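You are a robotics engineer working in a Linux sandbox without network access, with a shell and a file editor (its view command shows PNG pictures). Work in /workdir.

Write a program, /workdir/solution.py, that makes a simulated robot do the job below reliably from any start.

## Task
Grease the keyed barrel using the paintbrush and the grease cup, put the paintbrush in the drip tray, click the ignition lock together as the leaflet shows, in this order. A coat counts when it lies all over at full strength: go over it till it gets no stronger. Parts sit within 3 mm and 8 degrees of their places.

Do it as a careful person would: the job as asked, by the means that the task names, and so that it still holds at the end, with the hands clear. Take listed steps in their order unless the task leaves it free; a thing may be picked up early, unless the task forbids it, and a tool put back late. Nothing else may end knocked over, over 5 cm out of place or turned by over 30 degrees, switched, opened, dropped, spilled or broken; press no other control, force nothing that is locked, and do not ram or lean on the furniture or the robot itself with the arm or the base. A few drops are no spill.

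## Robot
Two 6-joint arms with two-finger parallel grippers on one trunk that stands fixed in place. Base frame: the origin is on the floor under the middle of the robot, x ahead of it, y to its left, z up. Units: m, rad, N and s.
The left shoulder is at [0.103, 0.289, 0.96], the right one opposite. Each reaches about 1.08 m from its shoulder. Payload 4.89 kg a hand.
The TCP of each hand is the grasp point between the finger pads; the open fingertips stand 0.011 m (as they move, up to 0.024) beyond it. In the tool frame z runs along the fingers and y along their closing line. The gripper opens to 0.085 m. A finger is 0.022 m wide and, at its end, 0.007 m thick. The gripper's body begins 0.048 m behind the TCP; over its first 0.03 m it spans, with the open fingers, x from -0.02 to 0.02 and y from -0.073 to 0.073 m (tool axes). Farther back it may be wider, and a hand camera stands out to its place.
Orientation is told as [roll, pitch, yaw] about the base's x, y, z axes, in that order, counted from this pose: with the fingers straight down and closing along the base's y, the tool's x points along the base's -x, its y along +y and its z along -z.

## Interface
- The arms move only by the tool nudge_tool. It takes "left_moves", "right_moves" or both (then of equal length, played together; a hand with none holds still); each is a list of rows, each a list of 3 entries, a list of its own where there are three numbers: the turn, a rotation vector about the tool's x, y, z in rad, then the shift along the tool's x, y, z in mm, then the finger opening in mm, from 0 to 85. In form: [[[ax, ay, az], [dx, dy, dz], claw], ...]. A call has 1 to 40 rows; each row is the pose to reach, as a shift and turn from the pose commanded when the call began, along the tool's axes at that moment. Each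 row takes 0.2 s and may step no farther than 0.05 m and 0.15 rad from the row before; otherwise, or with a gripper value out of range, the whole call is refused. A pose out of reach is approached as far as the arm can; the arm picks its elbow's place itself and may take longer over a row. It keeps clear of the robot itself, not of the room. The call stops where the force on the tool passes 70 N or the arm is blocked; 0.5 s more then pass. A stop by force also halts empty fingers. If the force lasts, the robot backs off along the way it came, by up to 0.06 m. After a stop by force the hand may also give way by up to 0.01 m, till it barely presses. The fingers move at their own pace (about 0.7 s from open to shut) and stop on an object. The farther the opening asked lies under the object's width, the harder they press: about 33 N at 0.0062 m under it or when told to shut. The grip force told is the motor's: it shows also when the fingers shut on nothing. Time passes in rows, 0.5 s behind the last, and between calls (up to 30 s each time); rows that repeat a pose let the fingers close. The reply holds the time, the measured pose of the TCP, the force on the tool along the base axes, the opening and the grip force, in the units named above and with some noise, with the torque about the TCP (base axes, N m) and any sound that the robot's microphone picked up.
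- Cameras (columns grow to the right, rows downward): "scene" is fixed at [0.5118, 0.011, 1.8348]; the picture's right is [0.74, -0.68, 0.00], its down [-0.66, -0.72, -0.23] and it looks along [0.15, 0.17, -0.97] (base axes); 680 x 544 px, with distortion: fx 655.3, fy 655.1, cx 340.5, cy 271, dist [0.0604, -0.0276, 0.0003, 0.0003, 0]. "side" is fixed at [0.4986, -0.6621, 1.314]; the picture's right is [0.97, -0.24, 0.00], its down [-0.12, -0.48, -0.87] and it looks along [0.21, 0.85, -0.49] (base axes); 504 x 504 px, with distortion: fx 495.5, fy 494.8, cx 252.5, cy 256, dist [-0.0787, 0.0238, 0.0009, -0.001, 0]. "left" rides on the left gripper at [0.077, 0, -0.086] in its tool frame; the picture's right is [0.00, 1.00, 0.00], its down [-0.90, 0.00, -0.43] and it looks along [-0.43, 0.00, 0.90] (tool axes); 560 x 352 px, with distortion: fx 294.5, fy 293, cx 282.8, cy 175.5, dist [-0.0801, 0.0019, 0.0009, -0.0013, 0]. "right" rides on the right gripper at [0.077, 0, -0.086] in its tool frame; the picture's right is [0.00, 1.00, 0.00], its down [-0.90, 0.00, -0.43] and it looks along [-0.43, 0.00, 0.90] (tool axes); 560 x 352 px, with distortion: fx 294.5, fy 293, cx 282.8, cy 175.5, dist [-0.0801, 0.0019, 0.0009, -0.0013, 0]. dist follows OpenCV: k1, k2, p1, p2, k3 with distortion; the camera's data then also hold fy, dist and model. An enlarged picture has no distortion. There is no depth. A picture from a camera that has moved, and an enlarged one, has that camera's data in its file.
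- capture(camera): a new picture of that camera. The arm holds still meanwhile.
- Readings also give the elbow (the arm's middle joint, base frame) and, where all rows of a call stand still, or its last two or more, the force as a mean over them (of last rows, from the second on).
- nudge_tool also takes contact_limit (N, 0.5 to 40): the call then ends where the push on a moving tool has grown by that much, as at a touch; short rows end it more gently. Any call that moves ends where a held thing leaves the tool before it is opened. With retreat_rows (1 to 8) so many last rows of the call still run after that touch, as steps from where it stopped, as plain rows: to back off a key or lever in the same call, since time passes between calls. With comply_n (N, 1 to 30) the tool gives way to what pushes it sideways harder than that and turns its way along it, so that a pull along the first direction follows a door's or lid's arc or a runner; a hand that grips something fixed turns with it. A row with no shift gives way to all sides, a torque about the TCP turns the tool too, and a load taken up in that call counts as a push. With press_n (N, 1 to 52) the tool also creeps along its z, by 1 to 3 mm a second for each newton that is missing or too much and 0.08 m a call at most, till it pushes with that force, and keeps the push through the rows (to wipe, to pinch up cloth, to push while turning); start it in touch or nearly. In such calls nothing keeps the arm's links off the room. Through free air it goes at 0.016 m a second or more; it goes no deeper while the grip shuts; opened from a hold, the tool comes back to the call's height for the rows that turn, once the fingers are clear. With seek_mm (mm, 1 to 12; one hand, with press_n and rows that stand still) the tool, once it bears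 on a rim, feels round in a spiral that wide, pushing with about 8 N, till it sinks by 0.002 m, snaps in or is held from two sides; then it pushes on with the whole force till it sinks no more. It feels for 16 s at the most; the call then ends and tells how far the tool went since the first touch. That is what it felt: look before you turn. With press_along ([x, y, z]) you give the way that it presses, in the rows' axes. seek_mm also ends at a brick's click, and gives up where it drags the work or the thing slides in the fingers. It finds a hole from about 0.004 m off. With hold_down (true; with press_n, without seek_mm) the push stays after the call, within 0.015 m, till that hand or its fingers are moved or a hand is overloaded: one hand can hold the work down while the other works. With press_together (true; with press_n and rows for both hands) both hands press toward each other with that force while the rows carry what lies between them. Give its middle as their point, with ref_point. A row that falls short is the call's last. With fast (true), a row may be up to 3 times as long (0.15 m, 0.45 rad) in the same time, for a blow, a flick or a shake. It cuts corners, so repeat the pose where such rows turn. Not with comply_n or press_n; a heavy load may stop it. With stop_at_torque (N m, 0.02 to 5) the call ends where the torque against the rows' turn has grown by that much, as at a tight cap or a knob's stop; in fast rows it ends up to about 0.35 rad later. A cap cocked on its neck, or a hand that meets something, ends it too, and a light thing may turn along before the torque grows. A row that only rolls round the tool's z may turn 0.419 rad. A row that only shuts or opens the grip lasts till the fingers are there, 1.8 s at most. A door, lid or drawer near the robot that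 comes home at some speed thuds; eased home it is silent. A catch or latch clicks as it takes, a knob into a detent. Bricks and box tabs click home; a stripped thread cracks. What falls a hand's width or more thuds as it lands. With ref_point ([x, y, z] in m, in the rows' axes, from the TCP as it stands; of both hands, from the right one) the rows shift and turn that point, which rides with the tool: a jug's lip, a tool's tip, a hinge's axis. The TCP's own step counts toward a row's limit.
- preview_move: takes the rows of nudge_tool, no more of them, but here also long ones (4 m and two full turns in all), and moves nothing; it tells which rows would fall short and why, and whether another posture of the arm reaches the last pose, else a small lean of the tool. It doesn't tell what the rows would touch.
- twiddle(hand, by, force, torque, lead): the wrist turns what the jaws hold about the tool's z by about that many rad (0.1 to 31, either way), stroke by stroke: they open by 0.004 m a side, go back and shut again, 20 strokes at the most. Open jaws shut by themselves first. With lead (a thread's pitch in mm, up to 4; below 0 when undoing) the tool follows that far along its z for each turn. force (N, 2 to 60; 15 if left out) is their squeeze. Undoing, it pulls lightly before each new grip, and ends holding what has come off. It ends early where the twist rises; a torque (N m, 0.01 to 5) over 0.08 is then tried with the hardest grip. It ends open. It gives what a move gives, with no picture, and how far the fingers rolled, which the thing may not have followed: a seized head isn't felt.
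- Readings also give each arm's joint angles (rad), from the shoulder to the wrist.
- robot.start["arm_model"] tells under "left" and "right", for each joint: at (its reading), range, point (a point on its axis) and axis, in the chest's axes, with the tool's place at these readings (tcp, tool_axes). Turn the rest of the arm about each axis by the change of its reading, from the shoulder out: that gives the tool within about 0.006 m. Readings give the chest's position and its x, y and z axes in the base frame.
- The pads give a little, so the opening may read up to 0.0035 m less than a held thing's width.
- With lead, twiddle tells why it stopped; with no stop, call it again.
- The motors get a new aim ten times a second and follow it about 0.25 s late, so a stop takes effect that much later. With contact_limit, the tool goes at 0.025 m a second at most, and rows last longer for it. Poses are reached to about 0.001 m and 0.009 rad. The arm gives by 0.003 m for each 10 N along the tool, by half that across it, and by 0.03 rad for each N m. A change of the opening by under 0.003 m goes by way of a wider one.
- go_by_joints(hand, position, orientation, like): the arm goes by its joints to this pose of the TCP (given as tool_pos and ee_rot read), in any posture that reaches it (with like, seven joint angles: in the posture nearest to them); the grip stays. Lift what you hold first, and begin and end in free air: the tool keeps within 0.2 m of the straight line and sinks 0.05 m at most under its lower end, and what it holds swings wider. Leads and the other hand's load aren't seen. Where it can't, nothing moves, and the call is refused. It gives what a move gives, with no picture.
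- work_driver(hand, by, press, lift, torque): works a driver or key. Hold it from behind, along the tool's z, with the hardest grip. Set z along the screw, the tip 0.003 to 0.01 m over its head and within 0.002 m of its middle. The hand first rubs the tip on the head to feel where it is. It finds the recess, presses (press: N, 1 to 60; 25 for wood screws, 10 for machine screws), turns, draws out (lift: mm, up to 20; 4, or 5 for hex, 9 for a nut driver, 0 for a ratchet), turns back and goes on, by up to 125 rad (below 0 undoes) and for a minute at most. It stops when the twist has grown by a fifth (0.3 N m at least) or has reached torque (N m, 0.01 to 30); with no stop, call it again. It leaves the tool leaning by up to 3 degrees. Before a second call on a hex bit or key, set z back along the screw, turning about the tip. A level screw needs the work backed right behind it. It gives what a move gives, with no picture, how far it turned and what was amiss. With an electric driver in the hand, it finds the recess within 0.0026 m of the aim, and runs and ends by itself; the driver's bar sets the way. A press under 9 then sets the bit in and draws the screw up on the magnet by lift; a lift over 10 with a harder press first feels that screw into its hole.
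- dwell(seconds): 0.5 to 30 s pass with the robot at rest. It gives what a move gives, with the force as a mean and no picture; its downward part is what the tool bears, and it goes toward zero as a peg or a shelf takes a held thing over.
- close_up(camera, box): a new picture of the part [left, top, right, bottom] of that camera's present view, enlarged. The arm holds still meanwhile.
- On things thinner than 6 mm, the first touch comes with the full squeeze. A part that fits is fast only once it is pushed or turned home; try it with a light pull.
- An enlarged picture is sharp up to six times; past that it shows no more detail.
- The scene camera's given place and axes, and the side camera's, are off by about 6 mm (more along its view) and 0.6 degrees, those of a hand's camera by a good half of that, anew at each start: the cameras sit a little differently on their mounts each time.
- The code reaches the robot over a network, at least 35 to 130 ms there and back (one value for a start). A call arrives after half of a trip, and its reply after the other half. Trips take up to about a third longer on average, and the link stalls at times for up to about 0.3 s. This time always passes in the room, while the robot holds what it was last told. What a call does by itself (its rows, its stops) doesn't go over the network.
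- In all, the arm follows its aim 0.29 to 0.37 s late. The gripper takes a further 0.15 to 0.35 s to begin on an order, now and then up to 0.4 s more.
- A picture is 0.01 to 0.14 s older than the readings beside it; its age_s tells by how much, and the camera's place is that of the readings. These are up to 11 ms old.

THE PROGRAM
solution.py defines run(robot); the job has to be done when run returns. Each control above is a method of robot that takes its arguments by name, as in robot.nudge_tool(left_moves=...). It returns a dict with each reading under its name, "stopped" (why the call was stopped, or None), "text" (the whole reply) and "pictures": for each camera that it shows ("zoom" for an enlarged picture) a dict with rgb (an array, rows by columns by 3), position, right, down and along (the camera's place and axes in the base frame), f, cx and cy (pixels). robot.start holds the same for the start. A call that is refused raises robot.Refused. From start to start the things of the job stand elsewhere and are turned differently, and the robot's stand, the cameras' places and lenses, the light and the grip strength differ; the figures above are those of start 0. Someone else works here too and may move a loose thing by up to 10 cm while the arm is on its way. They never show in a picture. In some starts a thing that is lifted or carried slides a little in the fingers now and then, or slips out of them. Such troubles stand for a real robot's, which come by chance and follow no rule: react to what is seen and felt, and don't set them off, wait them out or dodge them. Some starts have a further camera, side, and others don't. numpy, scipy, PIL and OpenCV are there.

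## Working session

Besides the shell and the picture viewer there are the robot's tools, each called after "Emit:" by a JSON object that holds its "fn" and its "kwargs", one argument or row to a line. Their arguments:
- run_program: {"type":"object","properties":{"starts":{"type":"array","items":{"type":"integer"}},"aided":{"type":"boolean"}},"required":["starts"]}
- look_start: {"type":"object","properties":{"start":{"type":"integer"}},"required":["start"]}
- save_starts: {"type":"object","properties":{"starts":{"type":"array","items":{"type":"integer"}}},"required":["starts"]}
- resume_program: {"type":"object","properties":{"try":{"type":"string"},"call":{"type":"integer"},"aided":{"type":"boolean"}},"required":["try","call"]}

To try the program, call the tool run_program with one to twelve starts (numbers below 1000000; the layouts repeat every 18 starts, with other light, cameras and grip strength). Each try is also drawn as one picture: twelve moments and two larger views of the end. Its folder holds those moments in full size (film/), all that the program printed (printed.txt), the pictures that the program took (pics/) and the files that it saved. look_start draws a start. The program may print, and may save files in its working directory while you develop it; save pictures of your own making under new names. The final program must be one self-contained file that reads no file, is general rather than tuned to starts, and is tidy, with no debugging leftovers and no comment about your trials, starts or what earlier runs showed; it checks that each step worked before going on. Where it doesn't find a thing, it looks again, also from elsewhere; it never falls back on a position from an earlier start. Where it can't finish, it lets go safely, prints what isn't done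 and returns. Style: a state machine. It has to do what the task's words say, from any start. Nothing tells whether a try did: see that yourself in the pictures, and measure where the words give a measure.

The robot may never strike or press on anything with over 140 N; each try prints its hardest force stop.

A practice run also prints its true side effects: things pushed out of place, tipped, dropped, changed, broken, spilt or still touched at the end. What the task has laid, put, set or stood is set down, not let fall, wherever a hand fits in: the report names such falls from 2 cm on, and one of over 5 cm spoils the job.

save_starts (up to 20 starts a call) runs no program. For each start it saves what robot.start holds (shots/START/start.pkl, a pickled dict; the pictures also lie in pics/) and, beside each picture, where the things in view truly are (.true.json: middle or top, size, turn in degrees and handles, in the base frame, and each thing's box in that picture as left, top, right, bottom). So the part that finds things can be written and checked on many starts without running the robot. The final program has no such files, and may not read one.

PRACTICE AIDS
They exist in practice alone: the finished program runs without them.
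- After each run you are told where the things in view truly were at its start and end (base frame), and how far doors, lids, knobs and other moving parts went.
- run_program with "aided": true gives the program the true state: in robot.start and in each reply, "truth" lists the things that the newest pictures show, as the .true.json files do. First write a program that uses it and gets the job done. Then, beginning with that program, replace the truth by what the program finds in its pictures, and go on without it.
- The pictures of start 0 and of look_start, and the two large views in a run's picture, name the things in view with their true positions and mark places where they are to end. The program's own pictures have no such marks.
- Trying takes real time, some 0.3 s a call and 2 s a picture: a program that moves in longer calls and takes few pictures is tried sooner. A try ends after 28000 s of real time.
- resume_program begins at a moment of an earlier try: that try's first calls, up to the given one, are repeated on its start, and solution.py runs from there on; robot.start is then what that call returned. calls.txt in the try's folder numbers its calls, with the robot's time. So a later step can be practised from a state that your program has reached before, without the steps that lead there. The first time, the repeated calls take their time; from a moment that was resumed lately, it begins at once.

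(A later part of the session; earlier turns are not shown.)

```bash
cd /workdir; ls; wc -l src/*; cat src/65_eyes.py
```

```text
data
pics
runs
shots
solution.py
src
start0
tmp
tools
   106 src/00_head.py
   208 src/10_arm.py
   140 src/20_shapes.py
   199 src/30_models.py
   305 src/40_vision.py
    71 src/45_rig.py
   182 src/50_bench.py
   236 src/55_plan.py
    60 src/60_pilot.py
   263 src/65_eyes.py
   180 src/70_hands.py
   142 src/75_painter.py
   122 src/80_job.py
  2214 total
# ---------------------------------------------------------------- finding things

DEPTH_BIAS = 0.8                # a calibration takes things for this much farther off than they are


class Eyes:
    """Finds the things with the scene camera and measures them with those of the hands."""

    def __init__(self, rig, bench, pilot):
        self.rig, self.bench, self.pilot = rig, bench, pilot

    def vantage(self, arm, point, yaw, lean=0.0, distance=210):
        """A hand pose for a view of the point from above; the hand leans as far as its reach needs."""
        for lean in np.arange(lean, MOST_LEAN, 4 * DEG):
            axes = hand_axes(arm.heading(point) + yaw * arm.outward, lean, bearing(point - arm.shoulder))
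            hand = arm.camera.hand_pose(point, distance, axes)
            hand = shifted(hand, UP * max(0, self.bench.nest[2, 3] + 120 - hand[2, 3]))
            if arm.reaches(hand):
                return hand
        raise Trouble("a place to look at is out of reach")

    def vantages(self, arm, point, distance, screens):
        """Two hand poses, a quarter turn apart, from which little is hidden round the point."""
        around = point + 9 * np.array([level(angle) for angle in ANY_YAW[::3]])
        pairs = [[self.vantage(arm, point, (yaw + more) * DEG, distance=distance) for more in (0, 90)]
                 for yaw in (-60, -25, -95, 10, -130, 40)]

        def merit(pair):
            seen = sum(in_sight(around, carry(hand @ arm.camera.mount, (0, 0, 0)), screens).mean() for hand in pair)
            return round(2 * seen) if self.pilot.clearance(arm, pair) > 8 else 0

        return max(pairs, key=merit)

    def peer(self, arm, hand, point, half):
        self.pilot.go(arm, hand, WIDE)
        return arm.camera.look(point, half)

    def nearer_arm(self, point):
        return min(self.rig.arms, key=lambda arm: (arm.load is not None, norm(arm.shoulder - point)))

    def find_station(self):
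        """The nest's pose, roughly, from the whole scene picture."""
        middle, extent = np.array([750, 50, BENCH_HEIGHT]), np.array([480, 680, 0])
        ground = overhead([self.rig.scene.look(middle, np.inf)], middle - extent, middle + extent, middle[2] + 8, 0.7)
        tried = [ground.search(STATION, frame(middle, spin(yaw)), 330) for yaw in np.arange(-30, 31, 1.5) * DEG]
        self.bench.nest, score = max(tried, key=lambda entry: entry[1])
        if score < 0.12:
            raise Trouble("the nest is not to be seen")

    def calibrate(self, arm):
        """Finds how the hand's camera sits on its mount, and returns the nest's pose as that hand sees it."""
        nest, views = self.bench.nest, []
        for yaw, lean in ((-65, 0), (0, 28), (65, 0)):
            point = carry(nest, (0, 0, 10))
            view = self.peer(arm, self.vantage(arm, point, yaw * DEG, lean * DEG), point, 62 if views else np.inf)
            if not views:
                nest = fit(NEST, view.search(STATION, nest, 45)[0], [view], stiffness(5, 0.003, 0.03))
                arm.camera.bench_tint = self.bench.bench_tint(view, nest)
                view = arm.camera.look(carry(nest, (0, 0, 10)), 62)
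            views.append(view)
        mount, nest, score = calibrate(views, arm.camera.mount, nest)
        if score < 0.25:
            raise Trouble(f"the {arm.side} camera does not make out the nest")
        arm.camera.mount = shifted(mount, (0, 0, -DEPTH_BIAS))
        return shifted(nest, DEPTH_BIAS * UP)

    def overview(self):
        """The work area from straight above, brought into line with the nest."""
        for arm in self.rig.arms:
            self.pilot.make_way(arm)
        nest = self.bench.nest
        tiles = [self.rig.scene.look(self.bench.at(x, y), 165) for x in (-110, 80) for y in (-190, 40, 270)]
        view = overhead(tiles, nest[:2, 3] - (260, 300), nest[:2, 3] + (260, 440), nest[2, 3] + 10, 1.5)
        seen = fit(STATION, view.search(STATION, nest, 40)[0], [view], stiffness(5, 0.0003, 0.03, 8),
                   (5, 4, 3, 2, 1.5, 1.5))
        view.pose = nest @ inverse(seen) @ view.pose
        return view

    def survey(self):
        """Sees that each loose thing is where it is believed to be, and seeks those that are not."""
        view = self.overview()
        self.bench.find_leaflet(view)
        for thing in self.bench.loose(*self.bench.fitted):
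            if view.search(thing.shape, thing.pose, 3, likeness=self.bench.likeness(view, thing))[1] < thing.faintest:
                thing.lose()
        for thing in 3 * self.bench.things:
            if thing.pose is None:
                self.seek(thing, view)
        if len(self.bench.loose()) < len(self.bench.things):
            raise Trouble("two things cannot be told apart")

    def scan(self, view, thing, tilts, count):
        if thing is self.bench.barrel:
            band = view.blue_spot(self.bench.nest[2, 3] + 18, self.bench.mask(view, thing))
            if band is not None:
                yield thing.placed(band, np.eye(3))
        yield from self.bench.scan(view, thing, tilts)[:count]

    def places(self, thing, overview):
        """Poses at which a lost thing may be: where it was, where the overview has its like, then from elsewhere."""
        if overview is None:
            yield thing.last_seen
            overview = self.overview()
        yield from self.scan(overview, thing, thing.usual, 4)
        if thing.last_seen is not None and thing in self.bench.parts:
            yield thing.last_seen
        yield from self.scan(overview, thing, thing.rare, 3)
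        for y in (-170, 0, 170, 340):
            point = self.bench.at(-20, y)
            arm = self.nearer_arm(point)
            view = self.peer(arm, self.vantage(arm, point, 0.0, distance=380), point, np.inf)
            yield from self.scan(view, thing, thing.usual + thing.rare, 2)

    def seek(self, thing, overview=None):
        """Inspects place after place till it is sure of the thing, or has tried enough to trust the likeliest."""
        best, tried = None, []
        for guess in self.places(thing, overview):
            middle = carry(guess, thing.shape.middle)
            if all(norm((middle - other)[:2]) > 12 for other in tried):
                tried.append(middle)
                seen = self.inspect(thing, guess)
                if seen.score > (best.score if best else 0.83 * thing.sure):
                    best = seen
                if best and (best.score > thing.sure or len(tried) > 5):
                    break
        if best is None:
            raise Trouble(f"the {thing.name} is not to be found")
        for other in self.bench.clashes(thing, best.pose):
            other.lose()
        thing.pose, thing.score = best.pose, best.score

    def inspect(self, thing, guess):
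        """A sighting of the thing near a guessed pose, from two close views."""
        point = carry(guess, thing.shape.middle)
        arm, screens = self.nearer_arm(point), self.bench.screens(point, thing)
        views = [self.peer(arm, hand, point, min(thing.shape.radius + 16, 130))
                 for hand in self.vantages(arm, point, 210 if thing in self.bench.parts else 300, screens)]
        return self.identify(thing, guess, views, screens, arm.camera.bench_tint)

    def identify(self, thing, guess, views, screens, bench_tint):
        """The thing's likeliest pose in the views; it scores less if it is odd, and 0 if it is something else."""
        shape, point = thing.shape, carry(guess, thing.shape.middle)
        views = [self.bench.sifted(view, thing) for view in views]
        prior = stiffness(4, thing.wobble, 0.25, min(4, 75 * thing.wobble))

        def sighting(pose):
            return Sighting(shape, pose, views, screens, 0.04 * max(0, self.bench.oddness(thing, pose) - 2.5))

        def fitted(pose):
            return sighting(fit(shape, pose, views, prior, screens=screens))

        def sightings(attitudes, middle=point, radius=max(16, 0.6 * min(shape.radius, 45))):
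            guesses = [thing.placed(middle, attitude) for attitude in attitudes]
            return [sighting(pose) for pose in candidates(shape, guesses, views, radius, prior, screens)]

        def on_its_side():
            attitudes, bands = thing.attitudes((LYING,), 45 * DEG, 4.5), [view.blue_spot(point[2]) for view in views]
            if thing is self.bench.barrel and all(band is not None for band in bands):
                return sightings(attitudes, meeting(views, bands, point), 5)
            return sightings(attitudes)

        def likeliest():
            return thing.right_way_round(max(found, key=lambda seen: seen.evidence).pose, views)

        def in_doubt():
            return max(seen.score for seen in found) < thing.sure + 0.05

        if thing in self.bench.parts:
            found = sightings(thing.attitudes((UPRIGHT, 25 * DEG), 30 * DEG, 9))
            found += sightings(thing.attitudes((INVERTED,), 30 * DEG, 9))
            found += on_its_side() if in_doubt() else []
            found += sightings(thing.attitudes(ASLANT, 45 * DEG, 8)) if in_doubt() else []
        else:
            found = [fitted(thing.right_way_round(guess, views))]
            found += sightings([found[0].pose[:3, :3]], carry(found[0].pose, shape.middle), 8) if thing.grips else []
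        if thing.grips and in_doubt():
            pose = likeliest()
            found += sightings(thing.variants(pose), carry(pose, shape.middle))
        if thing.grips and thing.period:
            pose = likeliest()
            turned = [pose @ frame(R=spin(yaw)) for yaw in np.arange(20 * DEG, thing.period - 15 * DEG, 8 * DEG)]
            found.append(fitted(best_of(shape, turned, views, screens).pose))
        seen = sighting(polish(thing, [likeliest()], views, prior, screens).pose)
        inside = carry(seen.pose, shape.body)
        colours = np.vstack([tint(view.colours(inside))[view.sees(inside, screens)] for view in views])
        alike = len(colours) and norm((np.median(colours, axis=0) - bench_tint - thing.colour) / thing.spread) < 2.2
        if not alike or any(other.score > seen.score for other in self.bench.clashes(thing, seen.pose)):
            seen.score = 0.0
        return seen

    def screens(self, point, *without):
        """The hands and the things that may hide something near the point."""
        hands = [(hand_shape(round(arm.opening)), arm.pose) for arm in self.rig.arms
                 if norm(arm.pose[:3, 3] - point) < 320]
        held = [(arm.load.thing.shape, arm.carried) for arm in self.rig.arms
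                if arm.load and arm.load.thing not in without]
        return hands + held + self.bench.screens(point, *without)

    def refine(self, thing, views, prior, radius=5, least=0.3):
        """Fits a thing that should be about where it is believed to be; it is lost if it is not."""
        screens = self.screens(thing.middle, thing) + [(shape, self.bench.nest) for shape in FIXTURES]
        slid = views[0].search(thing.shape, thing.pose, radius, screens=screens)[0]
        seen = polish(thing, [thing.pose, slid], views, prior, screens)
        if seen.score < least:
            thing.lose()
            raise Trouble(f"the {thing.name} is no longer where it was")
        thing.pose = seen.pose

    def confirm(self, arm, thing, radius=5, least=0.3):
        """A look at a thing from the hand that is over it; a grazing view only tells that it is still there."""
        view = arm.camera.look(thing.middle, thing.shape.radius + radius)
        if angle_between(view.eye - thing.middle, UP) > 55 * DEG:
            radius, least = 0, 0.25
        self.refine(thing, [view], stiffness(2, 0.01, 0.05, 0.3), radius, least)

    def watch(self, arm, point):
        """Brings the other hand's camera, if it is idle and has room, to where it sees the point from the side."""
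        helper = self.rig.other(arm)
        for distance, side in itertools.product((270, 320, 380), (75, 60, 90, 45, 105, 30, 15)):
            towards = -side * DEG * helper.outward
            hand = helper.camera.hand_pose(point, distance, hand_axes(towards, 35 * DEG, towards))
            free = helper.load is None and helper.reaches(hand) and helper.room(hand, arm) > 25
            if free and self.pilot.clearance(helper, [hand]) > 8:
                self.pilot.go(helper, hand, WIDE)
                return

    def views(self, point, half):
        """Close views of the point from the hands that face it."""
        return [arm.camera.look(point, half) for arm in self.rig.arms if arm.camera.faces(point)]

    def weigh_up(self, arm, views, radius=5, least=0.3):
        """Measures how the load sits in the hand, even if it has slid and swung; tells whether it was seen."""
        thing, guess, hand = arm.load.thing, arm.carried, arm.pose
        screens = self.screens(carry(guess, thing.shape.middle), thing)

        def seen_near(guesses, reach):
            prior = grip_stiffness(hand, guess, arm.load.grip)
            return polish(thing, [guess, *candidates(thing.shape, guesses, views, reach, prior, screens)],
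                          views, prior, screens)

        if not views:
            return False
        seen = seen_near([guess], radius)
        if seen.score < 0.45:
            pads = hand @ frame(15 * UP)
            swung = [pads @ frame(R=turn([0, angle * DEG, 0])) @ inverse(pads) @ guess for angle in range(-72, 73, 4)]
            other = seen_near(swung, 20)
            if other.score > max(0.38, seen.score + 0.08) and other.evidence > seen.evidence:
                seen = other
        if seen.score > least:
            arm.load.seat = inverse(hand) @ seen.pose
        return seen.score > least

    def measure(self, arm, views):
        if not self.weigh_up(arm, views):
            raise Trouble(f"the {arm.load.thing.name} is not seen in the {arm.side} hand")

    def recheck(self, arm, views):
        """For a load whose seat is best known from the grasp: measures it anew only if it has clearly moved."""
        thing, arm.load.seat = arm.load.thing, arm.load.as_grasped
        unmoved = Sighting(thing.shape, arm.carried, views, self.screens(carry(arm.carried, thing.shape.middle), thing))
        self.weigh_up(arm, views, 8, max(0.45, unmoved.score + 0.2))
```

```bash
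cd /workdir; cat src/50_bench.py
```

```text
# ---------------------------------------------------------------- the bench

WORK_AREA = np.array([[-215.0, -255.0], [235.0, 420.0]])
FAR = 12.0


def gaps(points, obstacles, far=FAR):
    """The least distance, up to far, from the points to each obstacle."""
    found, columns = [], np.vstack([np.transpose(points), np.ones(len(points))])
    for shape, pose in obstacles:
        local = inverse(pose)[:3] @ columns
        near = local[:, (np.abs(local - shape.middle[:, None]) < (shape.high - shape.middle + far)[:, None]).all(axis=0)]
        found.append(min(far, shape.distance(near.T).min()) if near.size else far)
    return np.array(found or [far])


def tilt_of(pose):
    return angle_between(pose[:3, 2], UP)


class Bench:
    """What is known about the bench and the things on it."""

    def __init__(self):
        self.nest = None
        self.leaflet = frame((160, 0, 0))       # its foot, in the nest's frame
        self.parts = lock_parts()
        self.barrel = self.parts[-1]
        self.cup, self.tray, self.brush = grease_kit()
        self.things = [self.cup, self.tray, self.brush, *self.parts]
        self.fitted = []

    def at(self, x, y, z=0.0):
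        return carry(self.nest, (x, y, z))

    def grid(self, low, high, pitch):
        return np.array([self.at(x, y) for x in np.arange(low[0], high[0], pitch)
                         for y in np.arange(low[1], high[1], pitch)])

    def fixtures(self):
        return [(shape, self.nest) for shape in (TABLE, *FIXTURES)]

    def loose(self, *without):
        return [thing for thing in self.things if thing.pose is not None and thing not in without]

    def obstacles(self, *without):
        keep_out = [(LEAFLET, self.nest @ self.leaflet @ LEAFLET_SLOPE), (NEXT_STATION, self.nest)]
        return self.fixtures() + keep_out + [(thing.shape, thing.pose) for thing in self.loose(*without)]

    def screens(self, point, *without):
        """What stands near enough to the point to hide something there."""
        return [(thing.shape, thing.pose) for thing in self.loose(self.tray, *without)
                if norm(thing.middle - point) < thing.shape.radius + 45]

    def rested(self, thing, pose, way):
        """The pose moved along the upward way till the thing just lies on what is under it."""
        supports = self.fixtures() + [(t.shape, t.pose) for t in (self.tray,) if t.pose is not None and t is not thing]
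        pose = shifted(pose, 24 * way / way[2])
        for _ in range(8):
            pose = shifted(pose, -way * gaps(carry(pose, thing.points), supports).min())
        return pose

    def oddness(self, thing, pose):
        """How far the thing would sink into something at this pose, or float over everything."""
        others = [(other.shape, other.pose) for other in self.loose(thing, *self.clashes(thing, pose))]
        return abs(gaps(carry(pose, thing.points), self.fixtures() + others).min())

    def clashes(self, thing, pose):
        """The other things that are believed to be just where the thing would be at this pose."""
        middle = carry(pose, thing.shape.middle)
        others = [] if thing is self.tray else self.loose(thing, self.tray, *self.fitted)
        return [other for other in others if norm(other.middle - middle) < 12
                or thing.shape.distance(carry(inverse(pose), [other.middle]))[0] < 0]

    def bench_tint(self, view, nest):
        bare = carry(nest, [(x, y, 0) for x in (-98, -92, -86) for y in range(-200, 400, 4)])
        return np.median(tint(view.colours(bare[view.shows(bare)])), axis=0)

    def find_leaflet(self, view):
        """Its foot is the line behind the work at which a view of the bench turns brighter the most."""
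        strips = np.array([[(side * x, y, 0) for x in (1.5, 4, 8) for y in range(-160, 170, 8)] for side in (-1, 1)])

        def contrast(foot):
            before, behind = tint(view.colours(carry(self.nest @ foot, strips)))[..., 0].mean(axis=1)
            return behind - before

        feet = [frame((x, 0, 0), spin(yaw * DEG)) for x in range(165, 250, 2) for yaw in range(-16, 17)]
        self.leaflet = max((foot for foot in feet if contrast(foot) > 0.15), key=contrast, default=self.leaflet)

    def mask(self, view, thing):
        """How far each pixel counts in a search for the thing: not beyond the work area, and little on other things."""
        (x0, y0), (x1, y1) = WORK_AREA
        areas = [(carry(place, list(itertools.product(xs, ys, [0]))), value) for place, xs, ys, value in (
            (self.nest, (x0, x1), (y0, y1), 1.0), (self.nest, (85, x1), (280, y1), 0.4),
            (self.nest @ self.leaflet, (8, 120), (-240, 220), 0.0))]
        areas += [(carry(other.pose, other.points), 0.3) for other in self.loose(thing, self.tray)]
        mask = np.zeros(view.rgb.shape[:2], np.float32)
        for points, value in areas:
            cv2.fillConvexPoly(mask, cv2.convexHull(view.project(points).astype(np.int32)), value)
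        return mask

    def likeness(self, view, thing):
        """How like the thing's colour each pixel is; as metal mirrors and glares, no colour is ruled out."""
        tints = tint(cv2.GaussianBlur(view.rgb, (0, 0), 1)) - self.bench_tint(view, self.nest)
        off = (tints - thing.colour) / thing.spread
        return np.float32(self.mask(view, thing) * (0.25 + 0.75 / (1 + np.sum(off ** 2, axis=2) ** 2)))

    def sifted(self, view, thing):
        """The view to seek a thing in: for a part, one without the edges of the fixtures and of the grease kit."""
        known = [(shape, self.nest) for shape in FIXTURES] + [(kit.shape, kit.pose) for kit in self.loose(*self.parts)]
        return view.without(known) if thing in self.parts else view

    def scan(self, view, thing, tilts):
        """Pairs of pose and score for where the thing may be in a view of the whole work area, the likeliest first."""
        shape, view, likeness, tried = thing.shape, self.sifted(view, thing), self.likeness(view, thing), []
        size = np.ptp(WORK_AREA, axis=0)
        cell = size / ((3, 4) if shape.high[2] < 60 and shape.radius < 100 else (1, 1))
        for attitude in thing.attitudes(tilts, 90 * DEG, 7 if shape.radius > 100 else 10):
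            lift = 4 - ((shape.body - shape.middle) @ attitude[2]).min()
            for x, y in itertools.product(*(np.arange(*span) for span in zip(WORK_AREA[0] + cell / 2, WORK_AREA[1], cell))):
                guess = thing.placed(self.at(x, y, lift), attitude)
                tried.append(view.search(shape, guess, 0.53 * max(cell), 2.0, likeness))
        spots = []
        for pose, _ in sorted(tried, key=lambda entry: -entry[1]):
            near = sum(norm(carry(pose, shape.middle) - carry(spot, shape.middle)) < 20 for spot in spots)
            if near < 2 and len(spots) < 10:
                spots.append(pose)
        found = []
        for pose in spots:
            pose = self.rested(thing, pose, unit(view.eye - carry(pose, shape.middle)))
            prior = stiffness(4, 0.2 if thing in self.parts else 0.003, 0.2, height=1)
            pose = fit(shape, pose, [view], prior, shape.pitch * np.array([3, 2.3, 1.5, 1]))
            found.append(view.search(shape, pose, 0, likeness=likeness))
        return sorted((entry for entry in found if entry[1] > 0.06), key=lambda entry: -entry[1])

    def free_spots(self, thing, count=2):
        """Flat places, well apart, where the thing can stand clear of the others and of the nest."""
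        places = [(other, other.last_seen if other.pose is None else other.pose) for other in self.things]
        others = np.vstack([carry(pose, other.points[::4]) for other, pose in places
                            if other is not thing and pose is not None])

        def merit(point):
            room = min(np.linalg.norm((others - point)[:, :2], axis=1).min(), norm(point - self.at(0, 0)) - 35)
            return min(room, 85) - 0.08 * norm(point - self.at(-50, 120))

        chosen = []
        rim = np.array([min(thing.shape.radius + 4, 34) * level(angle) for angle in ANY_YAW[::3]] + [np.zeros(3)])
        for point in sorted(self.grid((-155, 40), (70, 330), 15), key=merit, reverse=True):
            if len(chosen) < count and all(norm(point - other) > 55 for other in chosen):
                heights = [10 - gaps([place + 10 * UP], self.fixtures()).min() for place in point + rim]
                if np.ptp(heights) < 0.5:
                    chosen.append(point + heights[0] * UP)
        return chosen

    def twist(self, part):
        """By how much a part is turned from the way that the leaflet shows."""
        yaw = bearing(self.nest[:3, :3].T @ part.pose[:3, 0])
        return (yaw + part.period / 2) % part.period - part.period / 2 if part.period else 0.0

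    def seated(self, part, depth=1.8):
        """Whether a part is in its place, turned rightly, and down to within this depth."""
        if part.pose is None:
            return False
        off = part.pose[:3, 3] - self.at(0, 0, part.seat)
        upright = tilt_of(part.pose) < 6 * DEG and abs(self.twist(part)) < 7 * DEG
        return upright and norm(off[:2]) < 2.6 and -2 < off[2] < depth

    def under_brush(self, part):
        if self.brush.pose is None or part is self.brush:
            return False
        risen = np.vstack([carry(part.pose, part.points) + height * UP for height in range(8, 50, 8)])
        return gaps(risen, [(BRUSH, self.brush.pose)]).min() < 0

    def holds(self, part):
        return part in self.fitted and self.seated(part)

    def brush_in_tray(self):
        if self.brush.pose is None or self.tray.pose is None:
            return False
        local = carry(inverse(self.tray.pose) @ self.brush.pose, [(0, 0, 0), (0, 0, BRUSH.high[2])])
        return bool(np.all(np.abs(local) < (27, 148, 14)))
```

```bash
cd /workdir; cat src/75_painter.py src/80_job.py
```

```text
# ---------------------------------------------------------------- greasing

BARREL_RADIUS = 6.5
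GREASE_LEVEL = 38.0
WAFERS = 22.5 * DEG         # the two rows of wafers lie this far round from the flats of the key
STROKE_HEIGHTS = (9.5, 9.5, 9.5, 12, 14.5, 17, 19.5, 22, 24, 26, 26, 26)
STROKE = DEG * np.array([-27, -27, -13, 8, 28, 42, 42])
STEEP = 72 * DEG
COATED, NO_STRONGER = 0.25, 0.06


class Painter:
    """The left hand rolls the barrel to and fro while the right one holds the loaded brush against it."""

    def __init__(self, rig, bench, pilot, eyes):
        self.holder, self.worker = rig.left, rig.right
        self.bench, self.pilot, self.eyes = bench, pilot, eyes
        self.spot = None        # where the brush meets the barrel's axis
        self.rounds = []        # the strength of the coat after each round
        self.dipped = False     # whether the brush has had fresh grease for this round
        self.brushed = False    # whether both rows of wafers have been gone over in this round

    @property
    def heading(self):
        return self.holder.heading(self.spot) + 52 * DEG

    def barrel_hand(self, side, roll=0.0, height=18.0):
        """The holder's pose that has this side's row of wafers, at this height, towards the brush."""
        barrel = frame(self.spot - height * UP, spin(self.heading + side * np.pi / 2 - WAFERS + roll))
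        return barrel @ inverse(self.holder.load.seat)

    def brush_hand(self, tip, heading, steep=0.0):
        """The worker's pose that has the brush's tip at this point."""
        seat, axes = self.worker.load.seat, hand_axes(heading)
        axes = swing(axes @ seat[:3, 2], math.sin(steep) * UP - math.cos(steep) * level(heading)) @ axes
        return frame(tip - axes @ seat[:3, 3], axes)

    def before(self, gap):
        return self.brush_hand(self.spot - (BARREL_RADIUS + gap) * level(self.heading), self.heading)

    def lookout(self):
        """The worker's pose from which its camera sees the barrel past the brush."""
        axes = self.before(0)[:3, :3]
        return frame(self.spot - axes @ (-100, 90, 130), axes)

    def choose_spot(self):
        """Low over free ground, where both hands can reach and have room."""
        grounds = self.bench.free_spots(self.bench.barrel, 8) + [self.bench.at(-80, 20)]
        for self.spot in (ground + height * UP for height in (62, 100) for ground in grounds):
            stands = [(self.holder, self.barrel_hand(side, roll, max(STROKE_HEIGHTS)))
                      for side in (1, -1) for roll in STROKE]
            stands += [(self.worker, pose) for pose in (self.before(0), self.before(60), self.lookout())]
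            if all(arm.reaches(pose) and self.pilot.clearance(arm, [pose]) > 8 for arm, pose in stands):
                return
        raise Trouble("there is no room to grease the barrel")

    def dip(self):
        cup, worker = self.bench.cup, self.worker
        heading = worker.heading(cup.middle) + 120 * DEG
        self.pilot.go(worker, self.brush_hand(carry(cup.pose, (0, 0, 85)) + 105 * level(heading), heading, STEEP))
        self.eyes.confirm(worker, cup, 15)
        surface = self.brush_hand(carry(cup.pose, (0, 0, GREASE_LEVEL)), heading, STEEP)
        self.pilot.go(worker, shifted(surface, 32 * UP))
        touched = worker.feel(shifted(surface, 8 * UP), 2, step=4.0) or worker.feel(shifted(surface, -12 * UP), 1.5, 1.0)
        depth = surface[2, 3] - worker.pose[2, 3]
        worker.move(shifted(worker.aim, (32 + depth) * UP), step=10.0)
        if not touched or depth < -10:
            raise Trouble("the brush did not reach the grease")
        self.dipped = True

    def check_holds(self):
        for arm in (self.holder, self.worker):
            if arm.load.swung > 10 * DEG:
                raise Trouble(f"the {arm.load.thing.name} has swung in the fingers")

    def brush_on(self, side):
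        holder, worker = self.holder, self.worker
        self.pilot.go(holder, self.barrel_hand(side))
        worker.move(self.before(15), self.before(15))
        views = self.eyes.views(self.spot - 20 * level(self.heading), 45)
        self.eyes.measure(holder, views)
        self.eyes.recheck(worker, views)
        self.check_holds()
        holder.move(self.barrel_hand(side, STROKE[0], STROKE_HEIGHTS[0]))
        worker.move(self.before(4))
        worker.settle(self.before(4))
        worker.press(level(self.heading), 1, rows=40)
        worker.press(level(self.heading), 1, rows=10, hold_down=True)
        touching = (worker.pose - self.before(0))[:3, 3] @ level(self.heading) < 9
        if touching:
            holder.play([self.barrel_hand(side, roll, height) for count, height in enumerate(STROKE_HEIGHTS)
                         for roll in STROKE[::(-1) ** count][2:]], fast=True)
        worker.aim = worker.pose
        worker.move(self.before(60))
        if not touching:
            raise Trouble("the brush missed the barrel")

    def strength(self, side):
        """How much more amber than the bare metal the coat is, piece by piece over one row of wafers."""
        holder, worker = self.holder, self.worker
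        self.pilot.go(worker, self.lookout())
        facing = wrap(bearing(self.spot - carry(worker.pose, worker.camera.mount[:3, 3])) - self.heading)
        self.pilot.go(holder, self.barrel_hand(side, facing))
        self.eyes.measure(holder, self.eyes.views(self.spot + 8 * UP, 36))
        self.check_holds()
        view = worker.camera.look(self.spot, 18)

        def amber(angle, half):
            across, along = np.meshgrid(np.linspace(-half, half, 16), np.linspace(7.6, 26.2, 90))
            points = np.dstack([np.full_like(along, BARREL_RADIUS + 0.2), across, along]) @ spin(angle).T
            rgb = view.colours(carry(holder.carried, points)).reshape(6, 15, 2, 8, 3).mean(axis=(1, 3))
            return (rgb[..., 0] - rgb[..., 2]) / (rgb.mean(axis=-1) + 1)

        row = side * np.pi / 2 + WAFERS
        return amber(row, 2.8) - np.median(amber(row - 58 * DEG, 1.0))

    def finished(self):
        """Whether the coat is all over and the last round has made it no stronger; a long job ends on its mean."""
        if len(self.rounds) < 2:
            return False
        before, after = np.sort(self.rounds[-2:], axis=1)
        if len(self.rounds) < 6:
            return after.min() > COATED and np.max(after - before) < NO_STRONGER
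        return np.median(after[0]) > COATED and np.mean(after - before) < NO_STRONGER / 3

    def coat(self):
        """One round, or what is left of it: fresh grease, both rows of wafers, and a look at each."""
        sides = (1, -1)[::(-1) ** len(self.rounds)]
        self.choose_spot()
        self.pilot.go(self.holder, self.barrel_hand(sides[0]))
        if not self.dipped:
            self.dip()
        if not self.brushed:
            self.pilot.go(self.worker, self.before(60))
            for side in sides:
                self.brush_on(side)
            self.brushed = True
        self.rounds.append([self.strength(side) for side in sides[::-1]])
        self.dipped = self.brushed = False
        if len(self.rounds) % 4 == 0 and not self.finished():
            raise Trouble("the coat does not come to full strength with this hold")

# ---------------------------------------------------------------- the job

class State(Enum):
    ORIENT = auto()
    SURVEY = auto()
    TAKE_BARREL = auto()
    TAKE_BRUSH = auto()
    GREASE = auto()
    STOW_BRUSH = auto()
    STAND_BARREL = auto()
    FIT_PART = auto()
    RECOVER = auto()
    GIVE_UP = auto()
    DONE = auto()


class Job:
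    """The state machine: each state is a method that returns the next state."""
    MOST_TROUBLES, MOST_SECONDS = 40, 5000

    def __init__(self, robot):
        self.rig, self.bench = Rig(robot), Bench()
        self.pilot, self.planner = Pilot(self.rig, self.bench), Planner(self.rig, self.bench)
        self.eyes = Eyes(self.rig, self.bench, self.pilot)
        self.hands = Hands(self.rig, self.bench, self.pilot, self.eyes, self.planner)
        self.painter = Painter(self.rig, self.bench, self.pilot, self.eyes)
        self.oriented, self.greased, self.troubles = False, False, 0

    def run(self):
        state = State.ORIENT
        while state is not State.DONE:
            print(f"{self.rig.readings['time']:5.0f} s  {state.name}")
            try:
                state = getattr(self, state.name.lower())()
            except Exception as trouble:
                print("trouble:", trouble)
                self.troubles += 1
                hopeless = self.troubles > self.MOST_TROUBLES or self.rig.readings["time"] > self.MOST_SECONDS
                state = State.GIVE_UP if hopeless else State.RECOVER
        print("not done: " + "; ".join(self.undone()) if self.undone() else "the job is done")

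    def undone(self):
        steps = [("greasing the barrel", self.greased), ("the brush in the drip tray", self.bench.brush_in_tray())]
        steps += [(f"fitting the {part.name}", self.bench.holds(part)) for part in self.bench.parts]
        return [step for step, done in steps if not done]

    def orient(self):
        for arm in self.rig.arms:
            arm.move(arm.rest)
        self.eyes.find_station()
        seen = []
        for arm in self.rig.arms:
            self.bench.nest = self.eyes.calibrate(arm)
            seen.append(self.bench.nest)
        self.bench.nest = nudged(seen[0], difference(seen[1], seen[0]) / 2)
        self.oriented = True
        return State.SURVEY

    def survey(self):
        self.eyes.survey()
        self.bench.fitted = list(itertools.takewhile(lambda p: p.clicked or self.bench.seated(p), self.bench.fitted))
        if not self.greased:
            return State.TAKE_BARREL
        if not self.bench.brush_in_tray():
            return State.TAKE_BRUSH
        return State.DONE if self.bench.fitted == self.bench.parts else State.FIT_PART

    def take_barrel(self):
        self.hands.free(self.bench.brush, self.planner.to_paint)
        self.hands.take(self.bench.barrel, self.planner.to_hold)
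        return State.TAKE_BRUSH

    def take_brush(self):
        self.hands.take(self.bench.brush, self.planner.to_tray if self.greased else self.planner.to_paint)
        return State.STOW_BRUSH if self.greased else State.GREASE

    def grease(self):
        self.painter.coat()
        self.greased = self.painter.finished()
        return State.STOW_BRUSH if self.greased else State.GREASE

    def stow_brush(self):
        arm = self.rig.holder_of(self.bench.brush)
        self.hands.put(arm, self.planner.goal_for(arm, self.planner.tray_goals()))
        return State.STAND_BARREL

    def stand_barrel(self):
        arm = self.rig.holder_of(self.bench.barrel)
        if arm:
            self.hands.put(arm, self.planner.resting_place(arm))
        return State.SURVEY

    def fit_part(self):
        part = self.bench.parts[len(self.bench.fitted)]
        if not part.clicked and not self.bench.seated(part, 3.0 if part.snaps else 1.8):
            plan = self.hands.take(part, self.planner.to_seat)
            self.hands.insert(plan.arm, plan.goal)
        if part.snaps and not part.clicked and self.bench.seated(part, 3.0):
            self.hands.thumb(part)
        if not part.clicked and not self.bench.seated(part, 0.8 if part.snaps else 1.8):
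            raise Trouble(f"the {part.name} does not sit right")
        self.bench.fitted.append(part)
        return State.SURVEY

    def recover(self):
        if not self.oriented:
            return State.ORIENT
        self.hands.empty()
        return State.SURVEY

    def give_up(self):
        if self.oriented:
            with suppress(Exception):
                self.hands.empty()
            for arm, step in itertools.product(self.rig.arms, (self.hands.lower, self.pilot.make_way)):
                with suppress(Exception):
                    step(arm)
        return State.DONE


def run(robot):
    Job(robot).run()
```

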